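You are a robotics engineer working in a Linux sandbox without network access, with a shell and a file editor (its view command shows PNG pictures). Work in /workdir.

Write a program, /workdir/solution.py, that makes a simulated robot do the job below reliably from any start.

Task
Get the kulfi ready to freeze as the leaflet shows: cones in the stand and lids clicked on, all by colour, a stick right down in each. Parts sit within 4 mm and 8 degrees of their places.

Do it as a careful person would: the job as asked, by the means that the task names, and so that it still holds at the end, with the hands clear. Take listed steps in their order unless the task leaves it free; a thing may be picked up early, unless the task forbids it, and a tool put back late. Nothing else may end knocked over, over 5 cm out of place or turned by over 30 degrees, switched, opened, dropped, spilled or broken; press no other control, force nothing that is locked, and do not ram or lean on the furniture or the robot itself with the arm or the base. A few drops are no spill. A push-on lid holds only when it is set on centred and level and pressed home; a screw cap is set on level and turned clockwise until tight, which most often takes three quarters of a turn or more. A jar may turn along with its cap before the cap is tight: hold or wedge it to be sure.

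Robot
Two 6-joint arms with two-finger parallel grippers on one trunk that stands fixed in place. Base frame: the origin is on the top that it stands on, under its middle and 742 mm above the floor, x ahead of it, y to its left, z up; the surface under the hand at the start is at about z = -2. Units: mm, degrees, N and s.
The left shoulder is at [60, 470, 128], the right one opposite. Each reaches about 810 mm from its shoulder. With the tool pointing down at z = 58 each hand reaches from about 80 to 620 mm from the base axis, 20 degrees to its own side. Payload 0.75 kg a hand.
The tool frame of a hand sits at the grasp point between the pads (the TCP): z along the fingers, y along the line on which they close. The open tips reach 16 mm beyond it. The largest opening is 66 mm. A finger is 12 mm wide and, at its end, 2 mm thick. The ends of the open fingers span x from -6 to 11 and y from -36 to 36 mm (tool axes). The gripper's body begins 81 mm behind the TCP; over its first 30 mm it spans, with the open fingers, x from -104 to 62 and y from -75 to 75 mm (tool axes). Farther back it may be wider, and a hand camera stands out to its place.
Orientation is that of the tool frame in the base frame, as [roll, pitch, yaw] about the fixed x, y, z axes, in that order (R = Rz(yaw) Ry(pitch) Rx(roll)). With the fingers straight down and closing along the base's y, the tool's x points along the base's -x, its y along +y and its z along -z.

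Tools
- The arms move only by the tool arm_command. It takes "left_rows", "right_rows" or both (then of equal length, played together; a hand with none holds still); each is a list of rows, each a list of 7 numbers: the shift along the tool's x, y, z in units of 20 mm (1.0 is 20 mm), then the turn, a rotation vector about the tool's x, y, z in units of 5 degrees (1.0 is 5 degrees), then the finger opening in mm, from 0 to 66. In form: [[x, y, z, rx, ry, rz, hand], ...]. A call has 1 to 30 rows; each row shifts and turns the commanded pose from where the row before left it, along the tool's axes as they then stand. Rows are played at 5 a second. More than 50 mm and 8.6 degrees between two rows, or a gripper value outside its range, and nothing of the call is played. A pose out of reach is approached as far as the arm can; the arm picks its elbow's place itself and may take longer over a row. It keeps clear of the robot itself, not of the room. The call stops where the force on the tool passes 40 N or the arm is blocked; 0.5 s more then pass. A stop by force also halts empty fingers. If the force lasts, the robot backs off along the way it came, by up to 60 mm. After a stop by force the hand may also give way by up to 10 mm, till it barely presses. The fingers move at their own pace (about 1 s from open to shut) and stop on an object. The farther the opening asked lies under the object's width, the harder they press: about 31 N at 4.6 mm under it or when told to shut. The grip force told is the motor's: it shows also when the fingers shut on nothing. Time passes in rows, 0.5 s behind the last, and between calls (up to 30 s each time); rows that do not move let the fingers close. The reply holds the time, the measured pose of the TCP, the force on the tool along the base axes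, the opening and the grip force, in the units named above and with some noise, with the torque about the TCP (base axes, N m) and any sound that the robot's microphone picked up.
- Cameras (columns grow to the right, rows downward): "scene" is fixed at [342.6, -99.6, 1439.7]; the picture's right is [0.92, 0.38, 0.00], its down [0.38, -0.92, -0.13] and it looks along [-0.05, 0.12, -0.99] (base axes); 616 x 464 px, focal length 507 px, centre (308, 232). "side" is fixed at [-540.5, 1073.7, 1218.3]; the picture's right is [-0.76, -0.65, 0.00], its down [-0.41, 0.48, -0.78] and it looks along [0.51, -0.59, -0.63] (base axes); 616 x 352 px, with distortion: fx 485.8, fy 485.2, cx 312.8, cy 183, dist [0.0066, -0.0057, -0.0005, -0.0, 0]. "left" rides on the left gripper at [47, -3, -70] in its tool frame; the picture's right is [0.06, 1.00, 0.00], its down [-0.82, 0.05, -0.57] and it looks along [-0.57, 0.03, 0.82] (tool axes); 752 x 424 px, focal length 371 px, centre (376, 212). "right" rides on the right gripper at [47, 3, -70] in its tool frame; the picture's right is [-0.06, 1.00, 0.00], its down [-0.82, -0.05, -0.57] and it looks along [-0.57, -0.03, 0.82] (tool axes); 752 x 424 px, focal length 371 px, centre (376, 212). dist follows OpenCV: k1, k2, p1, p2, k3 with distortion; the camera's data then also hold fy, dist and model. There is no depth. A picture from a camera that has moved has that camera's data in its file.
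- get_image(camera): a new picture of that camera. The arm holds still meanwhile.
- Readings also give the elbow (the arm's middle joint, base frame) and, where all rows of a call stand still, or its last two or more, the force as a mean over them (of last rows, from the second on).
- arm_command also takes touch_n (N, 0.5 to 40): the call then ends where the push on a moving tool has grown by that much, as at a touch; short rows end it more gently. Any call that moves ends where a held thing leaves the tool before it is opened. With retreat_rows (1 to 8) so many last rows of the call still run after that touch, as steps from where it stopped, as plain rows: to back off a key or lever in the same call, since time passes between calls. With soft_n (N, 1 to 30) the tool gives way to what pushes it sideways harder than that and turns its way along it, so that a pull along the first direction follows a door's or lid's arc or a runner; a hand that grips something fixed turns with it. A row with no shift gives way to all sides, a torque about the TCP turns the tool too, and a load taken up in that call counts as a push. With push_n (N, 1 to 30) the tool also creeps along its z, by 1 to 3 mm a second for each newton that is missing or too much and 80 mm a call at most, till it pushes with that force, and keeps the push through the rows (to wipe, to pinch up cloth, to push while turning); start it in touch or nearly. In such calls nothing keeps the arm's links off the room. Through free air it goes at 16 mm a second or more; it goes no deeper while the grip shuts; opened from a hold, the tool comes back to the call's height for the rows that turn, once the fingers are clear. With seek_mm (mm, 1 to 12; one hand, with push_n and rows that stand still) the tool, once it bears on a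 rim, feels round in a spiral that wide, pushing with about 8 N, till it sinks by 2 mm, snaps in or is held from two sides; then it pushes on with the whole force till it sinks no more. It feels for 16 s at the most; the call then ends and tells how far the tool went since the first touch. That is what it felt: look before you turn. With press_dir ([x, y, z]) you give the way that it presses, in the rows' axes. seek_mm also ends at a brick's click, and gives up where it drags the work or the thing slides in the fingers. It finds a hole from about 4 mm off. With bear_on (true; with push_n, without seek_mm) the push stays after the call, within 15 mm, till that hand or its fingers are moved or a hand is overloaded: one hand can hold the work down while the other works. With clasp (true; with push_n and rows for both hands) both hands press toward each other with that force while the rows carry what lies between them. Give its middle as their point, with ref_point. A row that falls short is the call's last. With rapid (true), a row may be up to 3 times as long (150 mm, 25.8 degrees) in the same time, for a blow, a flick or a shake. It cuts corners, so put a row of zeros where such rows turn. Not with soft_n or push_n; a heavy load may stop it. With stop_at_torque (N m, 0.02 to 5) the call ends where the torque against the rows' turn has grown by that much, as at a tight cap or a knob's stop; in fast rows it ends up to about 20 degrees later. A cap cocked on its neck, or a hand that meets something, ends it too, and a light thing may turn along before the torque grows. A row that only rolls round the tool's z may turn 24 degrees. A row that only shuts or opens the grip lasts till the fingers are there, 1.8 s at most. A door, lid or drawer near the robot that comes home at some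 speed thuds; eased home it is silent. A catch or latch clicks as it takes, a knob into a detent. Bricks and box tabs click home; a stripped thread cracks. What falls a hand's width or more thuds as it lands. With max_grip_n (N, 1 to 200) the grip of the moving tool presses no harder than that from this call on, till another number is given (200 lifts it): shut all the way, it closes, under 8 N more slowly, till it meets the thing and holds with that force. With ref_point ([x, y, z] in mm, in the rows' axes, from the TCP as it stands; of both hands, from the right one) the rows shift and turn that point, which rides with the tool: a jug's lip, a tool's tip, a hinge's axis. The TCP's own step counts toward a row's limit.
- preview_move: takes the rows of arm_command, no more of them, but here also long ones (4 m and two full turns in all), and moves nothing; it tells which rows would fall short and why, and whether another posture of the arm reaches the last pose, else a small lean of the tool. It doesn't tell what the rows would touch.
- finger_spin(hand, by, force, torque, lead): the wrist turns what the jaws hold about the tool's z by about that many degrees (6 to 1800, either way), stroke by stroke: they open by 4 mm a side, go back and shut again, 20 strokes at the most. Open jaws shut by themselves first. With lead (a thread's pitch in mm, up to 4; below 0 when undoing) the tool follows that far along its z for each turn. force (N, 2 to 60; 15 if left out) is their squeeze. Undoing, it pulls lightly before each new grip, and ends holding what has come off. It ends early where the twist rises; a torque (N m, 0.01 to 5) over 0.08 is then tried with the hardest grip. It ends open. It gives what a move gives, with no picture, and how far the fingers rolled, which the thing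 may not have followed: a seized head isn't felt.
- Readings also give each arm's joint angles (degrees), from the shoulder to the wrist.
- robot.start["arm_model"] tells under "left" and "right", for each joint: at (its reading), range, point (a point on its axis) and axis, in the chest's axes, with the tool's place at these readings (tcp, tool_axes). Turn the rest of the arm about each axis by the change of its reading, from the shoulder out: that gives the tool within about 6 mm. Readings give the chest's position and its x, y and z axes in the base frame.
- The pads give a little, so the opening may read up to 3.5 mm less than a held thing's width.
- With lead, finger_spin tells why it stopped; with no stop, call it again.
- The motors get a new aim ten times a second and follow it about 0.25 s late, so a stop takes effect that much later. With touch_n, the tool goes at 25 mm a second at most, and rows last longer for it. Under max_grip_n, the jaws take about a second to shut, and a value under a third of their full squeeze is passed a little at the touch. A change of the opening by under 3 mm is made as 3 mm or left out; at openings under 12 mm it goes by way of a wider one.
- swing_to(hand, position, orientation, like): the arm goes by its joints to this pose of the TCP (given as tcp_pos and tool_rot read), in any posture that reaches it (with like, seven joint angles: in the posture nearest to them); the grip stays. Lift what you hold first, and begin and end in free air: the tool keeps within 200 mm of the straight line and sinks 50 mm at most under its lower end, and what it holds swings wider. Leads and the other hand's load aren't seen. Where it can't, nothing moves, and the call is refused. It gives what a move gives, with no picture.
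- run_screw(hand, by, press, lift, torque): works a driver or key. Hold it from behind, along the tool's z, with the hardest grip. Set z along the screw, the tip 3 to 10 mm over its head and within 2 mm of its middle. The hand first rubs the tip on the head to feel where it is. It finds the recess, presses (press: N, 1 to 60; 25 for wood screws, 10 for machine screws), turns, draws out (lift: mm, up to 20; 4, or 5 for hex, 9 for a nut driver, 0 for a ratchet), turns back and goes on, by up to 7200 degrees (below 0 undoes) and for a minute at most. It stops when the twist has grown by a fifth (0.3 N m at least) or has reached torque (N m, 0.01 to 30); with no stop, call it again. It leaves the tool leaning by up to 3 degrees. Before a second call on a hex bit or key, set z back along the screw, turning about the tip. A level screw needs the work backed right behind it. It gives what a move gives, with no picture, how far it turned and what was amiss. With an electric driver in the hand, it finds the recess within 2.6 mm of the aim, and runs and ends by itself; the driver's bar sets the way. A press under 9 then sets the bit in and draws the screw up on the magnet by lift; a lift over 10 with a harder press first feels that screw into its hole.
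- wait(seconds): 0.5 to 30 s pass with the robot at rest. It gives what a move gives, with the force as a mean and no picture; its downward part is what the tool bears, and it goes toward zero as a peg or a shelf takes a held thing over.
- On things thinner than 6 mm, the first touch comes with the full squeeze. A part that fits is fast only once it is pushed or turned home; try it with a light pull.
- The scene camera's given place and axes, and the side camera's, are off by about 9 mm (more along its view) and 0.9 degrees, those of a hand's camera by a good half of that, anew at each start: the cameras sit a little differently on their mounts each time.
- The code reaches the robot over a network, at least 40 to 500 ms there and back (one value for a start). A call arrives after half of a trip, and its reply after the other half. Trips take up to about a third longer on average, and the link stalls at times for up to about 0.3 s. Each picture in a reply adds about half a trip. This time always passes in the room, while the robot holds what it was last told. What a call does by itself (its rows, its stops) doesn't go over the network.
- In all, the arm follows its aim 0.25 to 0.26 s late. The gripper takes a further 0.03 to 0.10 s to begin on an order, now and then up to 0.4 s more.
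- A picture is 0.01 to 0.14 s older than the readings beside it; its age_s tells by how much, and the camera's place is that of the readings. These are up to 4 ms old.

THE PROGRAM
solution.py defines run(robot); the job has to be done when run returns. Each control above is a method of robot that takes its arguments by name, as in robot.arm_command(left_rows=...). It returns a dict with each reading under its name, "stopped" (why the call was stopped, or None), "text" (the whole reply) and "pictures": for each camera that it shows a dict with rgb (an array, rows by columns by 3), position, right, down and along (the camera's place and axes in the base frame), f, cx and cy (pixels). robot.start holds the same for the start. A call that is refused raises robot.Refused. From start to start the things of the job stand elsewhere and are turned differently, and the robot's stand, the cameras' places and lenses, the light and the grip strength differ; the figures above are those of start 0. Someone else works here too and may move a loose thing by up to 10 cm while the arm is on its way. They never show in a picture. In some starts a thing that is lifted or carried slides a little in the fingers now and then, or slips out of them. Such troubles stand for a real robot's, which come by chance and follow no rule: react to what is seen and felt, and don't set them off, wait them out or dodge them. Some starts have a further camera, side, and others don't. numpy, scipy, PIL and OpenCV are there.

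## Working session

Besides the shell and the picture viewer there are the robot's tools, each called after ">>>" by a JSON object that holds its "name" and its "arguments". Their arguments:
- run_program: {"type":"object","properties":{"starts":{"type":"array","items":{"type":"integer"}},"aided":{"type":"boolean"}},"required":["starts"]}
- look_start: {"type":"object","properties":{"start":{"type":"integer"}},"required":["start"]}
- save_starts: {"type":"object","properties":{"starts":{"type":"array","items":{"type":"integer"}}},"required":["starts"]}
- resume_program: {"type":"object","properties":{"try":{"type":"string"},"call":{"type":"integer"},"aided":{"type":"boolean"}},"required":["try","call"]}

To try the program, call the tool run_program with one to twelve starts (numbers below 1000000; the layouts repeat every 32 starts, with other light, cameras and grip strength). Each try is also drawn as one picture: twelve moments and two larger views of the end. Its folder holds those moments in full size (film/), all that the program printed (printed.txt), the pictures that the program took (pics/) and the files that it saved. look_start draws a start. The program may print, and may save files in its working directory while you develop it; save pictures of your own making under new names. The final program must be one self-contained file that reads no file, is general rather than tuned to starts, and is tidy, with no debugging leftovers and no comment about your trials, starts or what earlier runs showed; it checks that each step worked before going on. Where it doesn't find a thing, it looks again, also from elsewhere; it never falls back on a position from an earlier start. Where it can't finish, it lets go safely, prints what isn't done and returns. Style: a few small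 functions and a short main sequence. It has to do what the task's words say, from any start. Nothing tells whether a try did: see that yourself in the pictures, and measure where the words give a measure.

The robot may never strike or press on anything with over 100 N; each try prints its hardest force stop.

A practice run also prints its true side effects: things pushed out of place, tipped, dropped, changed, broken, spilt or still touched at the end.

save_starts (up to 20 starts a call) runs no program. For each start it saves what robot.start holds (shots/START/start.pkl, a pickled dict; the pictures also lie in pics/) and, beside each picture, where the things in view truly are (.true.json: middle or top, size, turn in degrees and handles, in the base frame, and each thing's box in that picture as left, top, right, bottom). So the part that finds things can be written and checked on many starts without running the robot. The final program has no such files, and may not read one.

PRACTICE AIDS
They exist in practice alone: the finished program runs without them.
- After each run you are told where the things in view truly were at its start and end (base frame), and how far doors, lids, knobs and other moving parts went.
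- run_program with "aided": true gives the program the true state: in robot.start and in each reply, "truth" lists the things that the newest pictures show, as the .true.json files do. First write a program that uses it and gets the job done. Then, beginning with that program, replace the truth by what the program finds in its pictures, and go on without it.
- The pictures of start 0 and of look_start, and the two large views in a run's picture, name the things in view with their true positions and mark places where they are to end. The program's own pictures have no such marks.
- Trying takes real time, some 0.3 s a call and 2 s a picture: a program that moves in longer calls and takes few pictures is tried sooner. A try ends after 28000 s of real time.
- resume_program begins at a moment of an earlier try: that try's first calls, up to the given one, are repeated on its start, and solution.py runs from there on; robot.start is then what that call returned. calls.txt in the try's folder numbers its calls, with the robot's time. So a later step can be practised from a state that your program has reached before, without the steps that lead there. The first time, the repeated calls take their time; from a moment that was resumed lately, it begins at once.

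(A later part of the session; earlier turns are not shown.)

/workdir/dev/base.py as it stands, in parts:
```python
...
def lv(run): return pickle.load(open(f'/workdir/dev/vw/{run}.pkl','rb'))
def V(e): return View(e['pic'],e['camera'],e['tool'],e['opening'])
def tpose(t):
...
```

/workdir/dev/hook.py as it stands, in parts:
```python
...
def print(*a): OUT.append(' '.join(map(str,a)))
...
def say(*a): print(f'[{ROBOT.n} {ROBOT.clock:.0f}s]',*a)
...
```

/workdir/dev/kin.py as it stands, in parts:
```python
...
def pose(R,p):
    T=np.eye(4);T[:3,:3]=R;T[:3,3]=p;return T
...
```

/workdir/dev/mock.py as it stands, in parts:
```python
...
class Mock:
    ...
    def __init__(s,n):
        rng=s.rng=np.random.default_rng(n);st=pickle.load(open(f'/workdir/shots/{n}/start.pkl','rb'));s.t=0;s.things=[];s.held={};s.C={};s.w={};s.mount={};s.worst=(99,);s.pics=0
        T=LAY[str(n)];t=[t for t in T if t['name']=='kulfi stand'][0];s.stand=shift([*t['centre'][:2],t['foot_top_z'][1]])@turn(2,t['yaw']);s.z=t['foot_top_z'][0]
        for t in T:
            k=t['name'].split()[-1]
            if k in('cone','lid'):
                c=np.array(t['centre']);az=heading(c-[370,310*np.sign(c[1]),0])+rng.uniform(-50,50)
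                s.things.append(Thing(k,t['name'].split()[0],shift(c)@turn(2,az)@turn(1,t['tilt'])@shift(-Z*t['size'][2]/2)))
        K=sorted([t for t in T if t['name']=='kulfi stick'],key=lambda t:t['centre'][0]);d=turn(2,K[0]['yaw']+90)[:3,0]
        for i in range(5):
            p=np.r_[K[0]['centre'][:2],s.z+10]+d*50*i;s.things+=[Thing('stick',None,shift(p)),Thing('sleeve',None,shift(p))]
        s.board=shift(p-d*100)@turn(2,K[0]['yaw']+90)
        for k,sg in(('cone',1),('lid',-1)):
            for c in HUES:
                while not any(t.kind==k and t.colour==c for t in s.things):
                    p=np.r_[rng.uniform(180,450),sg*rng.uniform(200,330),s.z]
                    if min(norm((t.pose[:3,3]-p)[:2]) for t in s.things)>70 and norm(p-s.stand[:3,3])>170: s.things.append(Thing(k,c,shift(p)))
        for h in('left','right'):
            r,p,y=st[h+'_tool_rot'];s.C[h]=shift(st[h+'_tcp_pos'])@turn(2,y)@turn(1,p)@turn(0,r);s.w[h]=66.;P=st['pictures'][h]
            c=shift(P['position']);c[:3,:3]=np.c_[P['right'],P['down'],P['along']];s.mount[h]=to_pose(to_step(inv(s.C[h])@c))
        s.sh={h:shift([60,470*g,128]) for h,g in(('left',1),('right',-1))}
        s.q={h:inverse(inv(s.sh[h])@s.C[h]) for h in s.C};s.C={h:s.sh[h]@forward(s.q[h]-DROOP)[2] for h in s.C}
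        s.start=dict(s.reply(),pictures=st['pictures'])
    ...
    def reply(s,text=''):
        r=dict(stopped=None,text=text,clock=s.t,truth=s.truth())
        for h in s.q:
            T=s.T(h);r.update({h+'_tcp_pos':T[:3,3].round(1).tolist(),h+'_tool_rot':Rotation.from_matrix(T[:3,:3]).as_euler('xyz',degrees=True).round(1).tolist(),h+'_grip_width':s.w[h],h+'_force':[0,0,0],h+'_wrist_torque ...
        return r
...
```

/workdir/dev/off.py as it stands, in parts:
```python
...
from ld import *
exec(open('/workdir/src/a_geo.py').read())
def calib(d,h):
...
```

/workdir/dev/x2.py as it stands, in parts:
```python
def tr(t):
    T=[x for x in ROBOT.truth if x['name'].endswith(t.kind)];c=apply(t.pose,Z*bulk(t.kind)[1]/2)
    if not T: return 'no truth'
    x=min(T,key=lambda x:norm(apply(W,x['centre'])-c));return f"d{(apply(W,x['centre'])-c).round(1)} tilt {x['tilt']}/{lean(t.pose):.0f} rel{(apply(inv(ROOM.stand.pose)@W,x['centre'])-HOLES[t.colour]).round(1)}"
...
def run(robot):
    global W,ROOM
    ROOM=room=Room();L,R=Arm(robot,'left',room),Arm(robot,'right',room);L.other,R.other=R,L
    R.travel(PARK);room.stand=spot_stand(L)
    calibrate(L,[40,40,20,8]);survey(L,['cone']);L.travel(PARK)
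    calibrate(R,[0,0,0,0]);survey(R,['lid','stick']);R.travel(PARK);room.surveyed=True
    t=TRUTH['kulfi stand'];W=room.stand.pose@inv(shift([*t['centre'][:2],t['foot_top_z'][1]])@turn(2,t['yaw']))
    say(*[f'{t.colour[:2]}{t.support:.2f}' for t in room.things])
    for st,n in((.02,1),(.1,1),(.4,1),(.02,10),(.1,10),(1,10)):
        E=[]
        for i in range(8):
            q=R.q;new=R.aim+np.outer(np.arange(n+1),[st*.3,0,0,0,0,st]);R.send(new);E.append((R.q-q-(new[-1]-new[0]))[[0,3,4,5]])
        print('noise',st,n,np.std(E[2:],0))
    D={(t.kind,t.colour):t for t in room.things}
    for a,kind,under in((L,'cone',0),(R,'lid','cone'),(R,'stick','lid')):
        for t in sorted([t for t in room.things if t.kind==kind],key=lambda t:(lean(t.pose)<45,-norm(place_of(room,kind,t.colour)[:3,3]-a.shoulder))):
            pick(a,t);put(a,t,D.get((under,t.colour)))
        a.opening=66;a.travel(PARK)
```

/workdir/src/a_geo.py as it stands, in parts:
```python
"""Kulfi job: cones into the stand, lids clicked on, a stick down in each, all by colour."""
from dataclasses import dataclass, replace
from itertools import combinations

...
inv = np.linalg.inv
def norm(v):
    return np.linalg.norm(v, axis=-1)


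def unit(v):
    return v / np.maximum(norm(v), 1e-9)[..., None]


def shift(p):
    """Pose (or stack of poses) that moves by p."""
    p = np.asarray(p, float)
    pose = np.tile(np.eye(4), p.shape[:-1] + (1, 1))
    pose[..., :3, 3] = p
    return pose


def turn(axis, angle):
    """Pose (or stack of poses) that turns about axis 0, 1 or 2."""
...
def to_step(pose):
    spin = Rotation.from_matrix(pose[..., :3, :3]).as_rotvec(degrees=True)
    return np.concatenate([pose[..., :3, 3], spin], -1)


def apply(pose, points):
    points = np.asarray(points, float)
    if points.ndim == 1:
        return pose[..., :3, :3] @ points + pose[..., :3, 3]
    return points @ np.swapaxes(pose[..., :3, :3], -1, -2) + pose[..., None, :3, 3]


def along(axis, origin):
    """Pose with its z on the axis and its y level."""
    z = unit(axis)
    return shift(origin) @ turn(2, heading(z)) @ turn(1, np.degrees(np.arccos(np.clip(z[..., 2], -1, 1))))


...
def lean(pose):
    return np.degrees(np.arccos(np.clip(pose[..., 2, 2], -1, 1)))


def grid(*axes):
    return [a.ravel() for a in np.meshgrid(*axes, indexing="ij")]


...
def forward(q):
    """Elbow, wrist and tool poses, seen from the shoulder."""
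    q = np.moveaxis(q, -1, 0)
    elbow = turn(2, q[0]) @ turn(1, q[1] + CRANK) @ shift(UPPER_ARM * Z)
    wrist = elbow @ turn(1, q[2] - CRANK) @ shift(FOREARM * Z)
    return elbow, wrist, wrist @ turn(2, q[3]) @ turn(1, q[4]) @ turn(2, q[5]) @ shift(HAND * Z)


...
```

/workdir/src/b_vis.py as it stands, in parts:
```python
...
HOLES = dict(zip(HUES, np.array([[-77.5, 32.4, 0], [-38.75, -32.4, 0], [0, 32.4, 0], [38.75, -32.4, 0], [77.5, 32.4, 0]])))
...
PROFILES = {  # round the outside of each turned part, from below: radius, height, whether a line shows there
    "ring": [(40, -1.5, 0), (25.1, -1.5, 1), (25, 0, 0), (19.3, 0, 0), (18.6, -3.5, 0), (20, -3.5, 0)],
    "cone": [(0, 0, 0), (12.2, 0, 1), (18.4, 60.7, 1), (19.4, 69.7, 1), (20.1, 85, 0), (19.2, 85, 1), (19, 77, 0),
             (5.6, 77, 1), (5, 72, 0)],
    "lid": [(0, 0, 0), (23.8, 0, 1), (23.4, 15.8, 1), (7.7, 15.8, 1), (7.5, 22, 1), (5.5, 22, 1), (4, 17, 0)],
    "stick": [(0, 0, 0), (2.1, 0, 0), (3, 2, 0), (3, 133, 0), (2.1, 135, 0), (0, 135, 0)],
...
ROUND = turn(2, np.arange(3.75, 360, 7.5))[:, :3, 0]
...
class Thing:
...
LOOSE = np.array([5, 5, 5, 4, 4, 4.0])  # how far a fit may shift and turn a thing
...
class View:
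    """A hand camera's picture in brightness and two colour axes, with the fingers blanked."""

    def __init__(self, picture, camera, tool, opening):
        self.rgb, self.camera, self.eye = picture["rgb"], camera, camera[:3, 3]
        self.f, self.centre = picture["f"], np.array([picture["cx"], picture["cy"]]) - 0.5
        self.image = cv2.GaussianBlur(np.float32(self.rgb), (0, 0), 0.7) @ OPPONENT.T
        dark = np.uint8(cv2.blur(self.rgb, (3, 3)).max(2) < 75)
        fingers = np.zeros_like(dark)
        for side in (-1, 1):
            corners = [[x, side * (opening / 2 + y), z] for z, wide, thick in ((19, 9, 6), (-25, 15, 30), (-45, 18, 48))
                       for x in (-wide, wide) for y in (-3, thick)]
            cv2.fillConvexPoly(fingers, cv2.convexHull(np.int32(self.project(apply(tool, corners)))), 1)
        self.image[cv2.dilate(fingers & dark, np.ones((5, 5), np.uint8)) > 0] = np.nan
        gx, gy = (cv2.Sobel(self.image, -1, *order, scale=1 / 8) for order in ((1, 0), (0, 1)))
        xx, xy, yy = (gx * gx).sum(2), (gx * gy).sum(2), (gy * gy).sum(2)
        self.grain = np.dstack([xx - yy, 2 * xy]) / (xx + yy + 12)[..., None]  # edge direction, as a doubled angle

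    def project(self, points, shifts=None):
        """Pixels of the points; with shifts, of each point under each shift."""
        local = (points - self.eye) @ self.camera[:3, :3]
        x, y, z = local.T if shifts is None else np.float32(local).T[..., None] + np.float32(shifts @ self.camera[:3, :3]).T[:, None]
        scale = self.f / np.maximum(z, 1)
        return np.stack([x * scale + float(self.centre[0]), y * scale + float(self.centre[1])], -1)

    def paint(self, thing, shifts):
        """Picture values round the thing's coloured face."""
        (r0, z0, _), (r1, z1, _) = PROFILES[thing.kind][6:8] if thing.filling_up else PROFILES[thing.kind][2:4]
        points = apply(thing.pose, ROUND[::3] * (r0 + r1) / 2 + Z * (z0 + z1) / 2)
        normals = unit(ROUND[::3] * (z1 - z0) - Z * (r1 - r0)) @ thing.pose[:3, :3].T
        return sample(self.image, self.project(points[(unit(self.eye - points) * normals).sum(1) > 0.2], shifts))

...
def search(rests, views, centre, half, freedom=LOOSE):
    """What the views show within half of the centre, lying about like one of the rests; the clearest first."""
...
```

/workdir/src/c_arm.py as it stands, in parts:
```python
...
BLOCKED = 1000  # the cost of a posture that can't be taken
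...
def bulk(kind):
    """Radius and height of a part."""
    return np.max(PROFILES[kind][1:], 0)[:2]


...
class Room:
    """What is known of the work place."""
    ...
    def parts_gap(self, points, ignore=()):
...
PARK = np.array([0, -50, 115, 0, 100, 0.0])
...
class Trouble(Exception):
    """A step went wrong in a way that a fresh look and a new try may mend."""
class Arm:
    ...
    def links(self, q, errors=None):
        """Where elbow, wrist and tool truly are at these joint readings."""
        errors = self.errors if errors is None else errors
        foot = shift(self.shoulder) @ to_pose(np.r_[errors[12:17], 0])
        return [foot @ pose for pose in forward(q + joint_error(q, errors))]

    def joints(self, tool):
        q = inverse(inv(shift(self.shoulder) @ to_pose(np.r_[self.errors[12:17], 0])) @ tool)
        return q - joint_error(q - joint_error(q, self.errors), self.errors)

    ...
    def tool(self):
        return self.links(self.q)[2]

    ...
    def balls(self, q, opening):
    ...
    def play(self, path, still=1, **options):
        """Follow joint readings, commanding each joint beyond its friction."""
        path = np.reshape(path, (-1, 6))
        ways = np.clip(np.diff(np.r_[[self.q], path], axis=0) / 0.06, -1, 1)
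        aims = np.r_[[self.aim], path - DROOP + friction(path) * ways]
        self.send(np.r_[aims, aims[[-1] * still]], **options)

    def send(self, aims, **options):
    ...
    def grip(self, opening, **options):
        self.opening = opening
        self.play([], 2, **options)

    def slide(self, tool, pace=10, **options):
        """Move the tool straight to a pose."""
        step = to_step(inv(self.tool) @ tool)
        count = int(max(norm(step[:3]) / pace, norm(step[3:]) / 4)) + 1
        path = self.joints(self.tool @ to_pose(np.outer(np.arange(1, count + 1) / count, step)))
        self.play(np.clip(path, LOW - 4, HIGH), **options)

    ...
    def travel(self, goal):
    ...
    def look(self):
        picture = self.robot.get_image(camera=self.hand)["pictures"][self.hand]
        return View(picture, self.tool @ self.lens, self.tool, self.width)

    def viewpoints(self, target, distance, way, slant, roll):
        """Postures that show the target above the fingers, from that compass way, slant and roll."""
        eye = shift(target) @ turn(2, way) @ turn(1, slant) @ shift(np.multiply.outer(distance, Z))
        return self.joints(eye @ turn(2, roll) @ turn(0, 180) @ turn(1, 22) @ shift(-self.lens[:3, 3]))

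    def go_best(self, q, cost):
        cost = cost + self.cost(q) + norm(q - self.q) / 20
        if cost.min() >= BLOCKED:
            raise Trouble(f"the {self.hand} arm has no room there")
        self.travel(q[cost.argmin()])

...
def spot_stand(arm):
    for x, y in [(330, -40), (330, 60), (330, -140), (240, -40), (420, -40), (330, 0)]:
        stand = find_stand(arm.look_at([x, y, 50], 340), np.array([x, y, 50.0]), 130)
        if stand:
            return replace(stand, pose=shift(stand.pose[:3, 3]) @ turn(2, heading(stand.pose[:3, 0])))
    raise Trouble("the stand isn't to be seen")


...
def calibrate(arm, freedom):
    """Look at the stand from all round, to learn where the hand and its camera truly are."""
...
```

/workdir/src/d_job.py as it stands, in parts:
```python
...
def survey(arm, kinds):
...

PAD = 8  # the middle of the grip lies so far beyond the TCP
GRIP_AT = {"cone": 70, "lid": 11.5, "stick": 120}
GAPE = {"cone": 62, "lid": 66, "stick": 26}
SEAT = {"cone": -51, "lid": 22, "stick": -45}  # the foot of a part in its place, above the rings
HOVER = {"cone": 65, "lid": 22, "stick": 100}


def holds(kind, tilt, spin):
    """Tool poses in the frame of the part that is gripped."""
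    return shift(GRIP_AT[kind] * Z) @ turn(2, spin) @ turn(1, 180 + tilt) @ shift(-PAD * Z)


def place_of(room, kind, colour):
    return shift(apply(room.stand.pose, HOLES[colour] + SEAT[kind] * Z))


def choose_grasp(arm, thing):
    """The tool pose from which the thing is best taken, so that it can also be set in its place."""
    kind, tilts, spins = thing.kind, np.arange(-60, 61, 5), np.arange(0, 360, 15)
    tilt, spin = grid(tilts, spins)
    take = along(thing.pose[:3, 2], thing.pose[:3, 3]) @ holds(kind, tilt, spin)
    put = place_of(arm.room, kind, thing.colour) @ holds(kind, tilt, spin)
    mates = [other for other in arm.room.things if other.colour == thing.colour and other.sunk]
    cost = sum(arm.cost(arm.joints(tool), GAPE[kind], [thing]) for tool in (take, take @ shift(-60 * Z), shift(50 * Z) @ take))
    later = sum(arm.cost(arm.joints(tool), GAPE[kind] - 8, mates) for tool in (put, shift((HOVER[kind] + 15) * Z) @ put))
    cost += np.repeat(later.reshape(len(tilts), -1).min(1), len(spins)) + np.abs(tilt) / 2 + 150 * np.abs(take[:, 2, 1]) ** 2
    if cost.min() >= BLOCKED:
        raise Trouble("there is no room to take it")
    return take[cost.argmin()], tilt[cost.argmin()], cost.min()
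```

```bash
cd /workdir && python - <<'E'
import re
p='src/b_vis.py';s=open(p).read()
s=s.replace('''    def __init__(self, picture, camera, tool, opening):''','''    def __init__(self, picture, camera, hands):''')
s=s.replace('''        for side in (-1, 1):
            corners =''','''        for (tool, opening), side in product(hands, (-1, 1)):
            corners =''')
s=s.replace('''    def paint(self, thing, shifts):''','''    def past(self, things, wanted):
        """This view with all that stands in front of the wanted thing blanked."""
        view, hidden = copy(self), np.zeros(self.rgb.shape[:2], np.uint8)
        for thing in things:
            if norm(thing.middle - self.eye) < norm(wanted.middle - self.eye) and apply(inv(self.camera), thing.middle)[2] > 70:
                body = np.concatenate([ROUND * (r + 1) + Z * max(z, thing.sunk) for r, z, _ in PROFILES[thing.kind][1:]])
                cv2.fillConvexPoly(hidden, cv2.convexHull(np.int32(self.project(apply(thing.pose, body)))), 1)
        view.image, view.grain = (np.where(hidden[..., None], np.float32("nan"), layer) for layer in (self.image, self.grain))
        return view

    def paint(self, thing, shifts):''')
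open(p,'w').write(s)
p='src/a_geo.py';s=open(p).read()
s=s.replace('from dataclasses','from copy import copy\nfrom dataclasses').replace('import combinations','import combinations, product')
open(p,'w').write(s)
p='src/c_arm.py';s=open(p).read()
s=s.replace("View(picture, self.tool @ self.lens, self.tool, self.width)","View(picture, self.tool @ self.lens, [(arm.tool, arm.width) for arm in (self, self.other)])")
open(p,'w').write(s)
p='dev/base.py';s=open(p).read()
s=s.replace("e['camera'],e['tool'],e['opening'])","e['camera'],[(e['tool'],e['opening'])]+([e['other']] if 'other' in e else []))")
open(p,'w').write(s)
p='src/d_job.py';s=open(p).read()
s=s[:s.index('PAD = 8')]+'''PAD = 8  # the middle of the grip lies so far beyond the TCP
GRIP_AT = {"cone": 72, "lid": 11.5, "stick": 120}
GAPE = {"cone": 62, "lid": 66, "stick": 30}
BASE = {"cone": "ring", "lid": "cone", "stick": "lid"}  # what each part is set in or on
SEAT = {"ring": 0, "cone": -46.5, "lid": 26, "stick": -44}  # the foot of a part in its place, above the rings
MOUTH = {"ring": 0, "cone": 85, "lid": 22}
HOVER = 25


def stroke(kind):
    """How far a part goes down from the mouth of its base."""
    return SEAT[BASE[kind]] + MOUTH[BASE[kind]] - SEAT[kind]


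def holds(kind, tilt, spin):
    """Tool poses in the frame of the part that is gripped."""
    return shift(GRIP_AT[kind] * Z) @ turn(2, spin) @ turn(1, 180 + tilt) @ shift(-PAD * Z)


def place_of(room, kind, colour):
    return shift(apply(room.stand.pose, HOLES[colour] + SEAT[kind] * Z))


def setting_cost(arm, thing, tools):
    """How awkward these tool poses are for setting the thing in its place."""
    bare = copy(arm)
    bare.held = None
    mates = [other for other in arm.room.things if other.colour == thing.colour]
    return sum(bare.cost(arm.joints(shift(height * Z) @ tools), GAPE[thing.kind] - 8, mates) for height in (0, stroke(thing.kind) + HOVER))


def choose_grasp(arm, thing):
    """The tool pose from which the thing is best taken, so that it can also be set in its place."""
    kind, tilts, spins = thing.kind, np.arange(-60, 61, 5), np.arange(0, 360, 15)
    tilt, spin = grid(tilts, spins)
    later = setting_cost(arm, thing, place_of(arm.room, kind, thing.colour) @ holds(kind, tilt, spin))
    cost = np.repeat(later.reshape(len(tilts), -1).min(1), len(spins)) + np.abs(tilt) / 2
    if kind == "cone" and not thing.filling_up:
        tilt, spin = grid(np.r_[-110:-59:5, 60:111:5], [0, 180])
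        cost = np.abs(np.abs(tilt) - 85) / 2
    take = along(thing.pose[:3, 2], thing.pose[:3, 3]) @ holds(kind, tilt, spin)
    cost += sum(arm.cost(arm.joints(tool), GAPE[kind], [thing]) for tool in (take, take @ shift(-60 * Z), shift(50 * Z) @ take))
    cost += 150 * take[:, 2, 1] ** 2
    if cost.min() >= BLOCKED:
        raise Trouble("there is no room to take it")
    return take[cost.argmin()]


def sight_cost(arm, eyes, point, ignore):
    """How much stands between each eye and the point."""
    rays = point + unit(eyes - point)[:, None] * np.arange(35, 190, 8)[:, None]
    others = arm.other.balls(arm.other.q, arm.other.width)
    free = (cdist(rays.reshape(-1, 3), others[:, :3]) - others[:, 3]).min(1).reshape(rays.shape[:2])
    return 40 * np.exp(-free.min(1).clip(-10) / 10) + 25 * np.exp(-arm.room.parts_gap(rays, ignore).min(1).clip(-10) / 8)


def watch(arm, point, ignore):
    """Two views of the point from the side, about a right angle apart."""
    ways, slants, rolls = grid(np.arange(0, 360, 10), [42, 50, 58, 66], np.arange(-180, 180, 30))
    q, views = arm.viewpoints(point, 210, ways, slants, rolls), []
    eyes = (arm.links(q[::12])[2] @ arm.lens)[:, :3, 3]
    eyes = apply(shift(point) @ turn(2, ways[::12]) @ turn(1, slants[::12]), Z)
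    cost = (arm.cost(q) + np.repeat(sight_cost(arm, eyes, point, ignore), 12) + np.abs(slants - 58) / 2).reshape(36, -1)
    best = (np.argsort(cost, 1)[:, :8] + cost.shape[1] * np.arange(36)[:, None]).ravel()
    q, ways, cost = q[best], ways[best], cost.ravel()[best]
    pairs = cost + (cost + norm(q - arm.q) / 30)[:, None] + cdist(q, q) / 15 + 100 * np.cos(np.radians(ways - ways[:, None])) ** 2
    if pairs.min() >= BLOCKED:
        raise Trouble(f"the {arm.hand} arm has no room to watch")
    for i in np.unravel_index(pairs.argmin(), pairs.shape):
        arm.travel(q[i])
        views.append(arm.look())
    return views


def measure(room, thing, views, guesses=None, freedom=LOOSE):
    """Set the thing to where the views show it."""
    views = [view.past(room.things, thing) for view in views]
    found = search([replace(thing, pose=pose) for pose in ([thing.pose] if guesses is None else guesses)], views, thing.middle, 12, freedom)
    if not found or found[0].support < 0.35:
        raise Trouble(f"the {thing.colour} {thing.kind} isn't where it should be")
    thing.pose, thing.support = found[0].pose, found[0].support


def swing_upright(arm, cone):
    """Loosen the grip near the mouth of a lying cone, so that it swings foot down."""
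    pinch, place = apply(arm.tool, PAD * Z), place_of(arm.room, "cone", cone.colour)
    arm.grip(0, max_grip_n=5)
    arm.grip(0, max_grip_n=3)
    arm.grip(0)
    arm.grip(0, max_grip_n=200)
    arm.hold = inv(arm.tool) @ shift(pinch - GRIP_AT["cone"] * Z)


def pick(arm, thing):
    take, spot = choose_grasp(arm, thing), GRIP_AT[thing.kind] * Z
    before, arm.opening = apply(thing.pose, spot), max(GAPE[thing.kind], 50)
    arm.travel(arm.joints(take @ shift(-60 * Z)))
    measure(arm.room, thing, [arm.look()], freedom=np.array([5, 5, 1.5, 2, 2, 2]))
    take, arm.opening = shift(apply(thing.pose, spot) - before) @ take, GAPE[thing.kind]
    for back in (28, 8, 0):
        arm.slide(take @ shift(-back * Z))
    arm.grip(0)
    if abs(arm.width + 2 - 2 * bulk(thing.kind)[0]) > (3 if thing.kind == "stick" else 5):
        raise Trouble("the grip missed it")
    arm.held, arm.hold, thing.sunk = thing, inv(arm.tool) @ thing.pose, 0
    lying = thing.kind == "cone" and not thing.filling_up
    arm.slide(shift((85 if lying else 50) * Z) @ arm.tool)
    if lying:
        swing_upright(arm, thing)


def line_up(arm, thing, base):
    """Bring the held thing over its base, see both with the other hand, and lower it to the mouth."""
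    mouth = apply(base.pose, MOUTH[base.kind] * Z)
    tools = shift(mouth) @ turn(2, np.arange(0, 360, 5)) @ inv(arm.hold)
    arm.go_best(arm.joints(shift(HOVER * Z) @ tools), setting_cost(arm, thing, shift(-stroke(thing.kind) * Z) @ tools))
    views = watch(arm.other, mouth + 10 * Z, [thing, base])
    swings, slides = grid(np.arange(-12, 13, 3), [-8, -4, 0, 4, 8])
    measure(arm.room, thing, views, arm.tool @ shift(PAD * Z) @ turn(1, swings) @ shift(-PAD * Z) @ arm.hold @ shift(np.outer(slides, Z)))
    measure(arm.room, base, views)
    arm.hold = inv(arm.tool) @ thing.pose
    tools = shift(apply(base.pose, MOUTH[base.kind] * Z)) @ turn(2, np.arange(0, 360, 1)) @ inv(arm.hold)
    goal = tools[norm(to_step(inv(arm.tool) @ tools)[:, 3:]).argmin()]
    for height in (14, 8, 4, 3, 2):
        arm.slide(shift(height * Z) @ goal, 5)
        if height < 5 and norm((thing.pose - goal @ arm.hold)[:2, 3]) < 0.7:
            break
    return goal
'''
open(p,'w').write(s)
E
cat > dev/x3.py <<'E'
def tr(t):
    T=[x for x in ROBOT.truth if x['name'].endswith(t.kind)];c=apply(t.pose,Z*bulk(t.kind)[1]/2)
    if not T: return 'no truth'
    x=min(T,key=lambda x:norm(apply(W,x['centre'])-c));return f"d{(apply(W,x['centre'])-c).round(1)} tilt {x['tilt']}/{lean(t.pose):.0f} rel{(apply(inv(ROOM.stand.pose)@W,x['centre'])-HOLES[t.colour]-Z*bulk(t.kind)[1]/2).round(1)}"
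_measure=measure
def measure(room,t,views,*a,**k):
    p=t.pose.copy();m=t.middle
    try: _measure(room,t,views,*a,**k)
    except Trouble as e: print('   !!',e)
    print('   measure',t.kind,[v.n for v in views],round(t.support,2),(t.middle-m).round(1),'foot',(t.pose[:3,3]-p[:3,3]).round(1),'z',round(t.pose[2,3]-room.stand.pose[2,3],1),tr(t))
def extra(a): return [l[:150] for l in a.reply['text'].split('\n') if not l.startswith(('left','right','chest','clock','stops so'))]
def st(a,t,G,tag): print('    ',tag,(t.pose[:3,3]-G[:3,3]).round(1),round(lean(t.pose),1),a.reply[a.hand+'_force'],a.width,tr(t),extra(a))
def press(a,t,G,Fs):
    aim=a.aim.copy();q=a.q.copy();J=np.array([(forward(q+d)[2][2,3]-forward(q)[2][2,3])/.01 for d in np.eye(6)*.01])*57.3/1000
    for F in Fs:
        new=aim+np.degrees(-F*J/[43,265,227,78,37,10]);a.send(np.array([a.aim,(a.aim+new)/2,new,new]));a.aim=new;st(a,t,G,f'F{F}')
def put(a,t,base,i):
    goal=line_up(a,t,base);G=goal@a.hold;st(a,t,G,f'lined {a.q.round()}');k=t.kind
    try:
        if k=='lid':
            goal=shift([[0,0,0],[1.5,0,0],[0,0,0],[0,3,0],[0,0,0]][i])@goal
            if i in(1,3): a.slide(shift(2*Z)@goal);st(a,t,G,'off')
            a.slide(shift(-3*Z)@goal,4);st(a,t,G,'-3');a.slide(shift(-8*Z)@goal,4);st(a,t,G,'-8')
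            if i in(2,4):
                for n in (10,20): a.play([],10,push_n=n,press_dir=(-a.tool[2,:3]).round(4).tolist());st(a,t,G,f'push{n}')
            else: press(a,t,G,(5,10,15,20,0))
        else:
            for d in ((15,stroke(k)) if k=='cone' else (8,30,60,stroke(k)-8,stroke(k),stroke(k)+4)): a.slide(shift(-d*Z)@goal,6);st(a,t,G,f'-{d}')
            if k=='stick' and i%2: press(a,t,G,(5,10,0))
    except Trouble as e: st(a,t,G,'!!')
    a.grip(GAPE[k]-8);a.held=None;t.pose=shift(-stroke(k)*Z)@G;t.sunk=dict(cone=50,lid=0,stick=92)[k]
    a.slide(a.tool@shift(-60*Z));measure(a.room,t,[a.look(),a.other.look()],shift(np.outer([-4,0,4,8,12],Z))@t.pose);say('  done')
    a.other.travel(PARK)
def run(robot):
    global W,ROOM
    ROOM=room=Room();L,R=Arm(robot,'left',room),Arm(robot,'right',room);L.other,R.other=R,L
    R.travel(PARK);room.stand=spot_stand(L)
    calibrate(L,[40,40,20,8]);survey(L,['cone']);L.travel(PARK)
    calibrate(R,[0,0,0,0]);survey(R,['lid','stick']);R.travel(PARK);room.surveyed=True
    t=TRUTH['kulfi stand'];W=room.stand.pose@inv(shift([*t['centre'][:2],t['foot_top_z'][1]])@turn(2,t['yaw']))
    say(*[f'{t.colour[:2]}{t.support:.2f}' for t in room.things])
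    D={(t.kind,t.colour):t for t in room.things+[Thing('ring',c,place_of(room,'ring',c)) for c in HOLES]}
    for a,kind in((L,'cone'),(R,'lid'),(R,'stick')):
        for i,t in enumerate(sorted([t for t in room.things if t.kind==kind],key=lambda t:-norm(place_of(room,kind,t.colour)[:3,3]-a.shoulder))):
            say(kind,t.colour,round(lean(t.pose)))
            try: pick(a,t);print('   picked',a.width,tr(t));put(a,t,D[BASE[kind],t.colour],i)
            except Trouble as e:
                say('!!!',e,extra(a),tr(t));a.grip(66);a.held=None;a.slide(shift(60*Z)@a.tool);a.look();a.other.travel(PARK)
        a.opening=66;a.travel(PARK)
E
sed -i '/eyes = (arm.links(q\[::12\])/d' src/d_job.py
./mk.sh dev/x3.py && OMP_NUM_THREADS=1 timeout 500 python dev/mock.py 3 && grep -v '^     ' runs/mock_start3/out.txt | cut -c1-170 | head -70
```

```text
865 solution.py
measure stick [507, 508] 0.92 [0. 0. 0.] foot [0. 0. 0.] z -43.9 d[-0.1 -0.9  0.4] tilt 0/0 rel[  0.5  -0.2 -43.5]
[508 1012s]   done
[510 1023s] cpu 63 real 62
[105 179s] br0.76 or0.78 pi0.77 gr0.79 bl0.72 or0.75 pi0.75 br0.74 bl0.72 gr0.72 bl0.83 gr0.82 br0.84 pi0.82 or0.82
[105 179s] cone orange 0
   measure cone [107] 0.78 [0.3 0.7 2.3] foot [-0.2  0.4  2.3] z -43.6 d[-0.2  0.2  0.1] tilt 0/0 rel[-269.   -35.5  -43.5]
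   picked 38.2 d[-0.4  0.5 -0.1] tilt 0/0 rel[-269.   -35.5    6.5]
   measure cone [115, 118] 0.92 [ 0.4 -0.   0.4] foot [ 0.5 -0.4  0.4] z 25.3 d[-0.  -0.4  0.2] tilt 0/0 rel[ 0.2  0.8 25.5]
   measure ring [115, 118] 0.93 [-0.1 -0.  -0.1] foot [-0.1 -0.  -0.1] z -0.1 no truth
   measure cone [126, 127] 0.81 [-0.2  0.2 -0.1] foot [ 0.   0.  -0.1] z -46.7 d[-0.1 -0.5  0.2] tilt 0/0 rel[  0.5  -0.2 -46.5]
[127 218s]   done
[128 224s] cone green 0
   measure cone [130] 0.76 [0.7 0.1 0.1] foot [-1.6 -6.5  0.4] z -45.3 d[-0.   2.8  2. ] tilt 0/5 rel[-338.7 -296.   -43.5]
   picked 38.2 d[0.1 2.7 2.2] tilt 0/5 rel[-338.7 -296.     6.5]
   measure cone [139, 142] 0.88 [ 0.3 -1.7  2.3] foot [-1.6 -7.7  2.6] z 27.7 d[ 0.4  1.3 -0.1] tilt 5/5 rel[ 2.4  0.8 27.5]
   measure ring [139, 142] 0.92 [-0.  -0.1 -0.1] foot [-0.  -0.1 -0.1] z -0.1 no truth
   measure cone [150, 151] 0.85 [-0.2 -0.  -0.4] foot [ 0.1 -0.7 -0.4] z -47.0 d[0.1 0.9 0.5] tilt 0/1 rel[ -0.5  -0.1 -46.5]
[151 271s]   done
[152 277s] cone brown 0
   measure cone [154] 0.83 [0.7 0.4 2.1] foot [ 0.4 -0.   2.1] z -43.7 d[-0.3  0.   0.2] tilt 0/0 rel[-192.7 -114.   -43.5]
   picked 38.2 d[-0.6 -0.2  0.4] tilt 0/0 rel[-192.7 -114.     6.5]
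   measure cone [162, 165] 0.88 [ 0.1 -0.   0.3] foot [ 0.1 -0.1  0.3] z 25.4 d[ 0.4 -0.4  0.1] tilt 0/0 rel[ 0.3  0.4 25.5]
   measure ring [162, 165] 0.92 [-0.2 -0.3  0.2] foot [-0.2 -0.3  0.2] z 0.2 no truth
   measure cone [173, 174] 0.82 [-0.2  0.3  0. ] foot [-0.8  0.5  0. ] z -46.3 d[ 0.9 -0.5 -0.2] tilt 0/0 rel[  0.3   0.4 -46.5]
[174 321s]   done
[176 333s] cone blue 84
   measure cone [178] 0.67 [-0.3 -0.3 -0.5] foot [-0.3 -0.1  0.5] z -40.7 d[-0.4  0.1 -0.4] tilt 84/84 rel[-335.4  -12.2  -79.5]
   picked 38.2 d[ 0.2 -0.1 -0.6] tilt 84/84 rel[-335.4  -12.2    4.5]
   !! the blue cone isn't where it should be
   measure cone [190, 193] 0.67 [0. 0. 0.] foot [0. 0. 0.] z 25.1 d[-17.9  21.4  27.4] tilt 84/0 rel[-15.3 -23.1  52.5]
   measure ring [190, 193] 0.92 [-0.1 -0.2 -0.2] foot [-0.1 -0.2 -0.2] z -0.2 no truth
MOCK drop cone blue 70.6 84
   !! the blue cone isn't where it should be
   measure cone [202, 203] 0.67 [0. 0. 0.] foot [0. 0. 0.] z -46.7 d[-17.5  21.5  26.2] tilt 84/0 rel[-15.3 -23.1 -20.5]
[203 383s]   done
[205 392s] cone pink 0
   measure cone [207] 0.82 [0.1 0.1 0.8] foot [ 0.2 -0.1  0.8] z -43.6 d[-0.6 -0.1  0.1] tilt 0/0 rel[-235.3  -86.9  -43.5]
   picked 38.2 d[-0.6 -0.1  0.5] tilt 0/0 rel[-235.3  -86.9    6.5]
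   measure cone [215, 218] 0.89 [-0.1 -0.1  0.4] foot [-0.3 -0.4  0.4] z 25.1 d[0.7 0.4 0.4] tilt 0/0 rel[-0.6  0.5 25.5]
   measure ring [215, 218] 0.91 [ 0.1 -0.1 -0.2] foot [ 0.1 -0.1 -0.2] z -0.2 no truth
   measure cone [226, 227] 0.84 [-0.   0.3  0.6] foot [-0.2  0.4  0.6] z -46.2 d[-0.4  0.2 -0.3] tilt 0/0 rel[ -0.3  -0.5 -46.5]
[227 433s]   done
[230 451s] lid blue 0
   measure lid [232] 0.63 [-0.2 -0.4 -0.7] foot [-0.2 -0.3 -0.7] z -44.2 d[0.3 0.  0.2] tilt 0/0 rel[330.8 -60.6 -44. ]
   picked 45.6 d[ 0.4 -0.   0.4] tilt 0/0 rel[330.8 -60.6   6. ]
   measure lid [241, 243] 0.8 [-0.1  0.1  0.2] foot [-0.1  0.1  0.2] z 63.4 d[ 0.3 -0.4 -0.4] tilt 0/0 rel[ 0.5  0.5 63. ]
   !! the blue cone isn't where it should be
   measure cone [241, 243] 0.67 [0. 0. 0.] foot [0. 0. 0.] z -46.7 d[-17.5  21.5  26.2] tilt 84/0 rel[-15.3 -23.1 -20.5]
MOCK drop lid blue 5.5 3
   !! the blue lid isn't where it should be
   measure lid [256, 257] 0.8 [0. 0. 0.] foot [0. 0. 0.] z 25.8 d[ -2.5  -4.5 -79.8] tilt 0/0 rel[  5.2  -1.2 -54. ]
[257 498s]   done
[258 504s] lid pink 0
   measure lid [260] 0.78 [-0.  -0.2 -0.5] foot [ 0.  -0.2 -0.5] z -44.2 d[ 0.4 -0.1  0.2] tilt 0/0 rel[343.4  96.3 -44. ]
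   picked 45.6 d[0.5 0.  0.4] tilt 0/0 rel[343.4  96.3   6. ]
   measure lid [268, 270] 0.77 [-0.1  0.  -0. ] foot [-0.1 -0.  -0. ] z 63.8 d[ 0.1 -0.5  0.2] tilt 0/0 rel[ 0.3  0.8 64. ]
   measure cone [268, 270] 0.79 [-0.2 -0.3 -0.6] foot [-0.  -0.3 -0.6] z -46.7 d[-0.2  0.5  0.2] tilt 0/0 rel[ -0.3  -0.5 -46.5]
MOCK drop lid pink 4.6 3
   !! the pink lid isn't where it should be
   measure lid [284, 285] 0.77 [0. 0. 0.] foot [0. 0. 0.] z 25.8 d[ -1.2  -4.4 -79.8] tilt 0/0 rel[  4.7   0.  -54. ]
[285 552s]   done
[286 559s] lid green 0
   measure lid [288] 0.74 [ 0.2 -0.2 -0.4] foot [ 0.2 -0.2 -0.4] z -44.3 d[ 0.2 -0.   0.3] tilt 0/0 rel[269.7 114.9 -44. ]
   picked 45.6 d[0.4 0.2 0.7] tilt 0/0 rel[269.7 114.9   6. ]
   measure lid [296, 299] 0.75 [-0.5  0.1  0.1] foot [-0.5  0.1  0.1] z 63.1 d[ 0.4  0.4 -0.1] tilt 0/0 rel[-0.5 -0.1 63. ]
   measure cone [296, 299] 0.8 [ 0.  -0.2  0.2] foot [-0.2  0.5  0.2] z -46.7 d[0.2 0.8 0.2] tilt 0/0 rel[ -0.5  -0.1 -46.5]
   measure lid [309, 310] 0.74 [0.  0.4 0. ] foot [0.  0.4 0. ] z 25.8 d[0.2 0.4 0.2] tilt 0/0 rel[-0.5 -0.1 26. ]
[310 606s]   done
[312 615s] lid brown 0
   measure lid [314] 0.77 [ 0.  -0.3 -0.4] foot [ 0.  -0.3 -0.4] z -44.2 d[0.2 0.  0.2] tilt 0/0 rel[150.8  99.8 -44. ]
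   picked 45.6 d[0.3 0.1 0.4] tilt 0/0 rel[150.8  99.8   6. ]
   measure lid [322, 325] 0.74 [-0.3 -0.1 -0.1] foot [-0.2 -0.2 -0.1] z 63.6 d[-0.2 -0.3  0.4] tilt 0/0 rel[ 0.6 -0.5 64. ]
   measure cone [322, 325] 0.79 [ 0.  -0.1 -0.4] foot [ 0.4  0.3 -0.4] z -46.7 d[ 0.7 -0.6  0.2] tilt 0/0 rel[  0.3   0.4 -46.5]
```

>>> {"name": "run_program", "arguments": {"starts": [0,1,3,7,12], "aided": true}}

```text
start 0: the program ran to its end; ended at 107 s after 50 calls; force stops 0; side effects: none; picture: runs/012_start0/film.png
truly, at the start (base frame, mm): kulfi stand middle [319.0, -7.0, 25.0], turned -84.0 degrees; blue kulfi cone middle [463.0, 427.0, 50.0], turned 85.0 degrees; kulfi stick middle [224.0, -359.0, 75.0], turned -98.0 degrees; green kulfi cone middle [269.0, 401.0, 50.0], turned -96.0 degrees; kulfi stick middle [273.0, -366.0, 75.0], turned -98.0 degrees; orange kulfi cone middle [458.0, 214.0, 50.0], turned -154.0 degrees; kulfi stick middle [323.0, -373.0, 75.0], turned -98.0 degrees; pink kulfi cone middle [317.0, 357.0, 50.0], turned -177.0 degrees; kulfi stick middle [372.0, -380.0, 75.0], turned -98.0 degrees; brown kulfi cone middle [213.0, 168.0, 15.0], turned 6.0 degrees; blue kulfi lid middle [225.0, -242.0, 19.0], turned 168.0 degrees; green kulfi lid middle [378.0, -305.0, 19.0], turned -98.0 degrees; orange kulfi lid middle [491.0, -279.0, 16.0], turned 83.0 degrees; pink kulfi lid middle [289.0, -292.0, 19.0], turned -98.0 degrees; brown kulfi lid middle [344.0, -224.0, 19.0], turned -98.0 degrees; lid board middle [333.0, -299.0, 19.0], turned -98.0 degrees
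truly, at the end (base frame, mm): kulfi stand middle [319.0, -7.0, 25.0], turned -84.0 degrees; blue kulfi cone middle [463.0, 427.0, 50.0], turned 85.0 degrees; kulfi stick middle [224.0, -359.0, 75.0], turned -98.0 degrees; green kulfi cone middle [269.0, 401.0, 50.0], turned -96.0 degrees; kulfi stick middle [273.0, -366.0, 75.0], turned -98.0 degrees; orange kulfi cone middle [458.0, 214.0, 50.0], turned -154.0 degrees; kulfi stick middle [323.0, -373.0, 75.0], turned -98.0 degrees; pink kulfi cone middle [317.0, 357.0, 50.0], turned -177.0 degrees; kulfi stick middle [372.0, -380.0, 75.0], turned -98.0 degrees; brown kulfi cone middle [213.0, 168.0, 15.0], turned 6.0 degrees; kulfi stick middle [422.0, -387.0, 75.0], turned -98.0 degrees; blue kulfi lid middle [225.0, -242.0, 19.0], turned 168.0 degrees; green kulfi lid middle [378.0, -305.0, 19.0], turned -98.0 degrees; orange kulfi lid middle [491.0, -279.0, 16.0], turned 83.0 degrees; pink kulfi lid middle [289.0, -292.0, 19.0], turned -98.0 degrees; brown kulfi lid middle [344.0, -224.0, 19.0], turned -98.0 degrees
ped: stopped in row 19 (right hand): the arm was blocked (upper arm on something outside); the commanded pose is now the measured one

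[50 107s] cpu 18 real 130

start 1: the program ran to its end; ended at 930 s after 456 calls; force stops 0; side effects: none; picture: runs/012_start1/film.png
truly, at the start (base frame, mm): kulfi stand middle [276.0, 23.0, 21.0], turned -94.0 degrees; blue kulfi cone middle [395.0, 386.0, 47.0], turned -86.0 degrees; kulfi stick middle [233.0, -350.0, 72.0], turned -80.0 degrees; green kulfi cone middle [144.0, 338.0, 37.0], turned 0.0 degrees; kulfi stick middle [283.0, -341.0, 72.0], turned -80.0 degrees; orange kulfi cone middle [444.0, 221.0, 47.0], turned 82.0 degrees; kulfi stick middle [332.0, -333.0, 72.0], turned -80.0 degrees; pink kulfi cone middle [320.0, 316.0, 47.0], turned -86.0 degrees; kulfi stick middle [381.0, -325.0, 72.0], turned -80.0 degrees; brown kulfi cone middle [200.0, 206.0, 47.0], turned -7.0 degrees; kulfi stick middle [431.0, -316.0, 72.0], turned -80.0 degrees; blue kulfi lid middle [165.0, -215.0, 14.0], turned 61.0 degrees; green kulfi lid middle [364.0, -252.0, 15.0], turned -80.0 degrees; orange kulfi lid middle [418.0, -146.0, 15.0], turned -169.0 degrees; pink kulfi lid middle [275.0, -266.0, 15.0], turned -80.0 degrees; brown kulfi lid middle [307.0, -185.0, 15.0], turned -80.0 degrees
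truly, at the end (base frame, mm): kulfi stand middle [276.0, 23.0, 21.0], turned -94.0 degrees; blue kulfi cone middle [311.0, 98.0, 44.0], turned -137.0 degrees; kulfi stick middle [233.0, -352.0, 72.0], turned -81.0 degrees; green kulfi cone middle [306.0, 21.0, 44.0], turned -139.0 degrees; kulfi stick middle [301.0, -57.0, 73.0], turned 66.0 degrees; orange kulfi cone middle [302.0, -56.0, 44.0], turned 53.0 degrees; kulfi stick middle [238.0, -12.0, 74.0], turned -25.0 degrees; pink kulfi cone middle [245.0, 63.0, 44.0], turned -129.0 degrees; kulfi stick middle [382.0, -328.0, 72.0], turned -72.0 degrees; brown kulfi cone middle [237.0, -15.0, 45.0], turned -22.0 degrees; kulfi stick middle [245.0, 62.0, 73.0], turned -28.0 degrees; blue kulfi lid middle [166.0, -217.0, 14.0], turned 60.0 degrees; green kulfi lid middle [305.0, 22.0, 86.0], turned -64.0 degrees; orange kulfi lid middle [337.0, -11.0, 60.0], turned 109.0 degrees; pink kulfi lid middle [245.0, 63.0, 84.0], turned 60.0 degrees; brown kulfi lid middle [239.0, -11.0, 86.0], turned -61.0 degrees
measure stick [452, 453] 0.89 [0. 0. 0.] foot [0. 0. 0.] z -43.3 d[-4.7 -2.4  0.8] tilt 0/0 rel[  0.6  -1.9 -42.5]
[453 914s]   done
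[456 930s] cpu 49 real 1336

start 3: the program ran to its end; ended at 1092 s after 525 calls; force stops 0; side effects: none; picture: runs/012_start3/film.png
truly, at the start (base frame, mm): kulfi stand middle [345.0, -22.0, 17.0], turned -107.0 degrees; blue kulfi cone middle [485.0, 367.0, 7.0], turned -52.0 degrees; kulfi stick middle [270.0, -412.0, 68.0], turned -84.0 degrees; green kulfi cone middle [192.0, 379.0, 43.0], turned -110.0 degrees; kulfi stick middle [320.0, -407.0, 68.0], turned -84.0 degrees; orange kulfi cone middle [398.0, 162.0, 43.0], turned -107.0 degrees; kulfi stick middle [369.0, -402.0, 68.0], turned -84.0 degrees; pink kulfi cone middle [311.0, 275.0, 43.0], turned -84.0 degrees; kulfi stick middle [419.0, -397.0, 68.0], turned -84.0 degrees; brown kulfi cone middle [250.0, 168.0, 43.0], turned -46.0 degrees; kulfi stick middle [469.0, -392.0, 68.0], turned -84.0 degrees; blue kulfi lid middle [244.0, -256.0, 11.0], turned -25.0 degrees; green kulfi lid middle [407.0, -323.0, 11.0], turned -84.0 degrees; orange kulfi lid middle [460.0, -220.0, 11.0], turned -115.0 degrees; pink kulfi lid middle [317.0, -332.0, 11.0], turned -84.0 degrees; brown kulfi lid middle [354.0, -223.0, 11.0], turned 129.0 degrees
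truly, at the end (base frame, mm): kulfi stand middle [345.0, -22.0, 17.0], turned -107.0 degrees; blue kulfi cone middle [398.0, 44.0, 40.0], turned 175.0 degrees; kulfi stick middle [324.0, 24.0, 69.0], turned 129.0 degrees; green kulfi cone middle [375.0, -30.0, 40.0], turned 36.0 degrees; kulfi stick middle [301.0, -50.0, 69.0], turned -167.0 degrees; orange kulfi cone middle [351.0, -104.0, 40.0], turned -138.0 degrees; kulfi stick middle [350.0, -104.0, 69.0], turned 33.0 degrees; pink kulfi cone middle [323.0, 24.0, 40.0], turned -109.0 degrees; kulfi stick middle [375.0, -29.0, 69.0], turned -33.0 degrees; brown kulfi cone middle [301.0, -50.0, 40.0], turned -58.0 degrees; kulfi stick middle [398.0, 44.0, 69.0], turned -38.0 degrees; blue kulfi lid middle [398.0, 44.0, 80.0], turned 136.0 degrees; green kulfi lid middle [375.0, -30.0, 80.0], turned -17.0 degrees; orange kulfi lid middle [351.0, -104.0, 80.0], turned 161.0 degrees; pink kulfi lid middle [323.0, 24.0, 82.0], turned -16.0 degrees; brown kulfi lid middle [301.0, -50.0, 82.0], turned 144.0 degrees
asure stick [521, 522] 0.91 [0. 0. 0.] foot [0. 0. 0.] z -44.3 d[-1.4 -0.1  1.8] tilt 0/0 rel[ -0.5  -3.6 -42.5]
[522 1076s]   done
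[525 1092s] cpu 55 real 1617

start 7: the program ran to its end; ended at 457 s after 244 calls; force stops 0; side effects: ku lid4 is still touched; picture: runs/012_start7/film.png
truly, at the start (base frame, mm): kulfi stand middle [297.0, -58.0, 17.0], turned -138.0 degrees; blue kulfi cone middle [502.0, 357.0, 7.0], turned -99.0 degrees; kulfi stick middle [260.0, -415.0, 68.0], turned -90.0 degrees; green kulfi cone middle [224.0, 408.0, 7.0], turned 179.0 degrees; kulfi stick middle [310.0, -415.0, 68.0], turned -90.0 degrees; orange kulfi cone middle [465.0, 116.0, 7.0], turned -163.0 degrees; kulfi stick middle [360.0, -415.0, 68.0], turned -90.0 degrees; pink kulfi cone middle [314.0, 320.0, 43.0], turned 94.0 degrees; kulfi stick middle [410.0, -415.0, 68.0], turned -90.0 degrees; brown kulfi cone middle [270.0, 184.0, 43.0], turned -78.0 degrees; kulfi stick middle [460.0, -415.0, 68.0], turned -90.0 degrees; blue kulfi lid middle [184.0, -300.0, 2.0], turned 162.0 degrees; green kulfi lid middle [405.0, -340.0, 12.0], turned -90.0 degrees; orange kulfi lid middle [451.0, -265.0, 12.0], turned -90.0 degrees; pink kulfi lid middle [317.0, -373.0, 12.0], turned -92.0 degrees; brown kulfi lid middle [353.0, -270.0, 12.0], turned 158.0 degrees
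truly, at the end (base frame, mm): kulfi stand middle [297.0, -58.0, 17.0], turned -138.0 degrees; blue kulfi cone middle [507.0, 357.0, 33.0], turned -100.0 degrees; kulfi stick middle [260.0, -415.0, 68.0], turned -90.0 degrees; green kulfi cone middle [238.0, 411.0, 7.0], turned 177.0 degrees; kulfi stick middle [310.0, -415.0, 68.0], turned -90.0 degrees; orange kulfi cone middle [465.0, 116.0, 7.0], turned -163.0 degrees; kulfi stick middle [360.0, -415.0, 68.0], turned -90.0 degrees; pink kulfi cone middle [301.0, -7.0, 40.0], turned 78.0 degrees; kulfi stick middle [410.0, -415.0, 68.0], turned -90.0 degrees; brown kulfi cone middle [260.0, -134.0, 40.0], turned -97.0 degrees; kulfi stick middle [460.0, -415.0, 68.0], turned -90.0 degrees; blue kulfi lid middle [195.0, -267.0, 2.0], turned 158.0 degrees; green kulfi lid middle [401.0, -340.0, 12.0], turned -96.0 degrees; orange kulfi lid middle [451.0, -265.0, 12.0], turned -90.0 degrees; pink kulfi lid middle [301.0, -7.0, 82.0], turned 53.0 degrees; brown kulfi lid middle [350.0, -272.0, 60.0], turned 158.0 degrees
SE[kind],t.colour],i)
                                                            ~^^^^^^^^^^^^^^^^^^^^^
KeyError: ('cone', 'brown')

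[244 457s] cpu 38 real 577

start 12: the program ran to its end; ended at 1082 s after 536 calls; force stops 0; side effects: none; picture: runs/012_start12/film.png
truly, at the start (base frame, mm): kulfi stand middle [317.0, 13.0, 22.0], turned -92.0 degrees; blue kulfi cone middle [403.0, 332.0, 47.0], turned -131.0 degrees; kulfi stick middle [236.0, -377.0, 72.0], turned -88.0 degrees; green kulfi cone middle [206.0, 390.0, 47.0], turned -10.0 degrees; kulfi stick middle [286.0, -375.0, 72.0], turned -88.0 degrees; orange kulfi cone middle [397.0, 210.0, 47.0], turned 35.0 degrees; kulfi stick middle [336.0, -373.0, 72.0], turned -88.0 degrees; pink kulfi cone middle [298.0, 246.0, 47.0], turned -34.0 degrees; kulfi stick middle [386.0, -372.0, 72.0], turned -88.0 degrees; brown kulfi cone middle [142.0, 150.0, 37.0], turned 135.0 degrees; kulfi stick middle [436.0, -370.0, 72.0], turned -88.0 degrees; blue kulfi lid middle [184.0, -275.0, 13.0], turned 31.0 degrees; green kulfi lid middle [380.0, -316.0, 16.0], turned -103.0 degrees; orange kulfi lid middle [427.0, -201.0, 16.0], turned -137.0 degrees; pink kulfi lid middle [289.0, -300.0, 16.0], turned -88.0 degrees; brown kulfi lid middle [331.0, -174.0, 16.0], turned 19.0 degrees
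truly, at the end (base frame, mm): kulfi stand middle [314.0, 4.0, 22.0], turned -95.0 degrees; blue kulfi cone middle [350.0, 81.0, 44.0], turned -167.0 degrees; kulfi stick middle [351.0, 80.0, 73.0], turned 55.0 degrees; green kulfi cone middle [345.0, 2.0, 44.0], turned -167.0 degrees; kulfi stick middle [276.0, -31.0, 73.0], turned -161.0 degrees; orange kulfi cone middle [339.0, -77.0, 46.0], turned 11.0 degrees; kulfi stick middle [472.0, -70.0, -2.0], turned -154.0 degrees; pink kulfi cone middle [284.0, 45.0, 44.0], turned -59.0 degrees; kulfi stick middle [285.0, 44.0, 73.0], turned -39.0 degrees; brown kulfi cone middle [277.0, -31.0, 44.0], turned 20.0 degrees; kulfi stick middle [345.0, 3.0, 73.0], turned -57.0 degrees; blue kulfi lid middle [350.0, 81.0, 85.0], turned -106.0 degrees; green kulfi lid middle [345.0, 2.0, 85.0], turned 152.0 degrees; orange kulfi lid middle [401.0, -44.0, 6.0], turned 151.0 degrees; pink kulfi lid middle [284.0, 45.0, 86.0], turned 11.0 degrees; brown kulfi lid middle [277.0, -31.0, 86.0], turned 59.0 degrees
asure stick [532, 533] 0.91 [0. 0. 0.] foot [0. 0. 0.] z -43.9 d[-2.3 69.9  0.4] tilt 0/0 rel[-68.5  -4.1 -43.5]
[533 1069s]   done
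[536 1082s] cpu 59 real 1583
```

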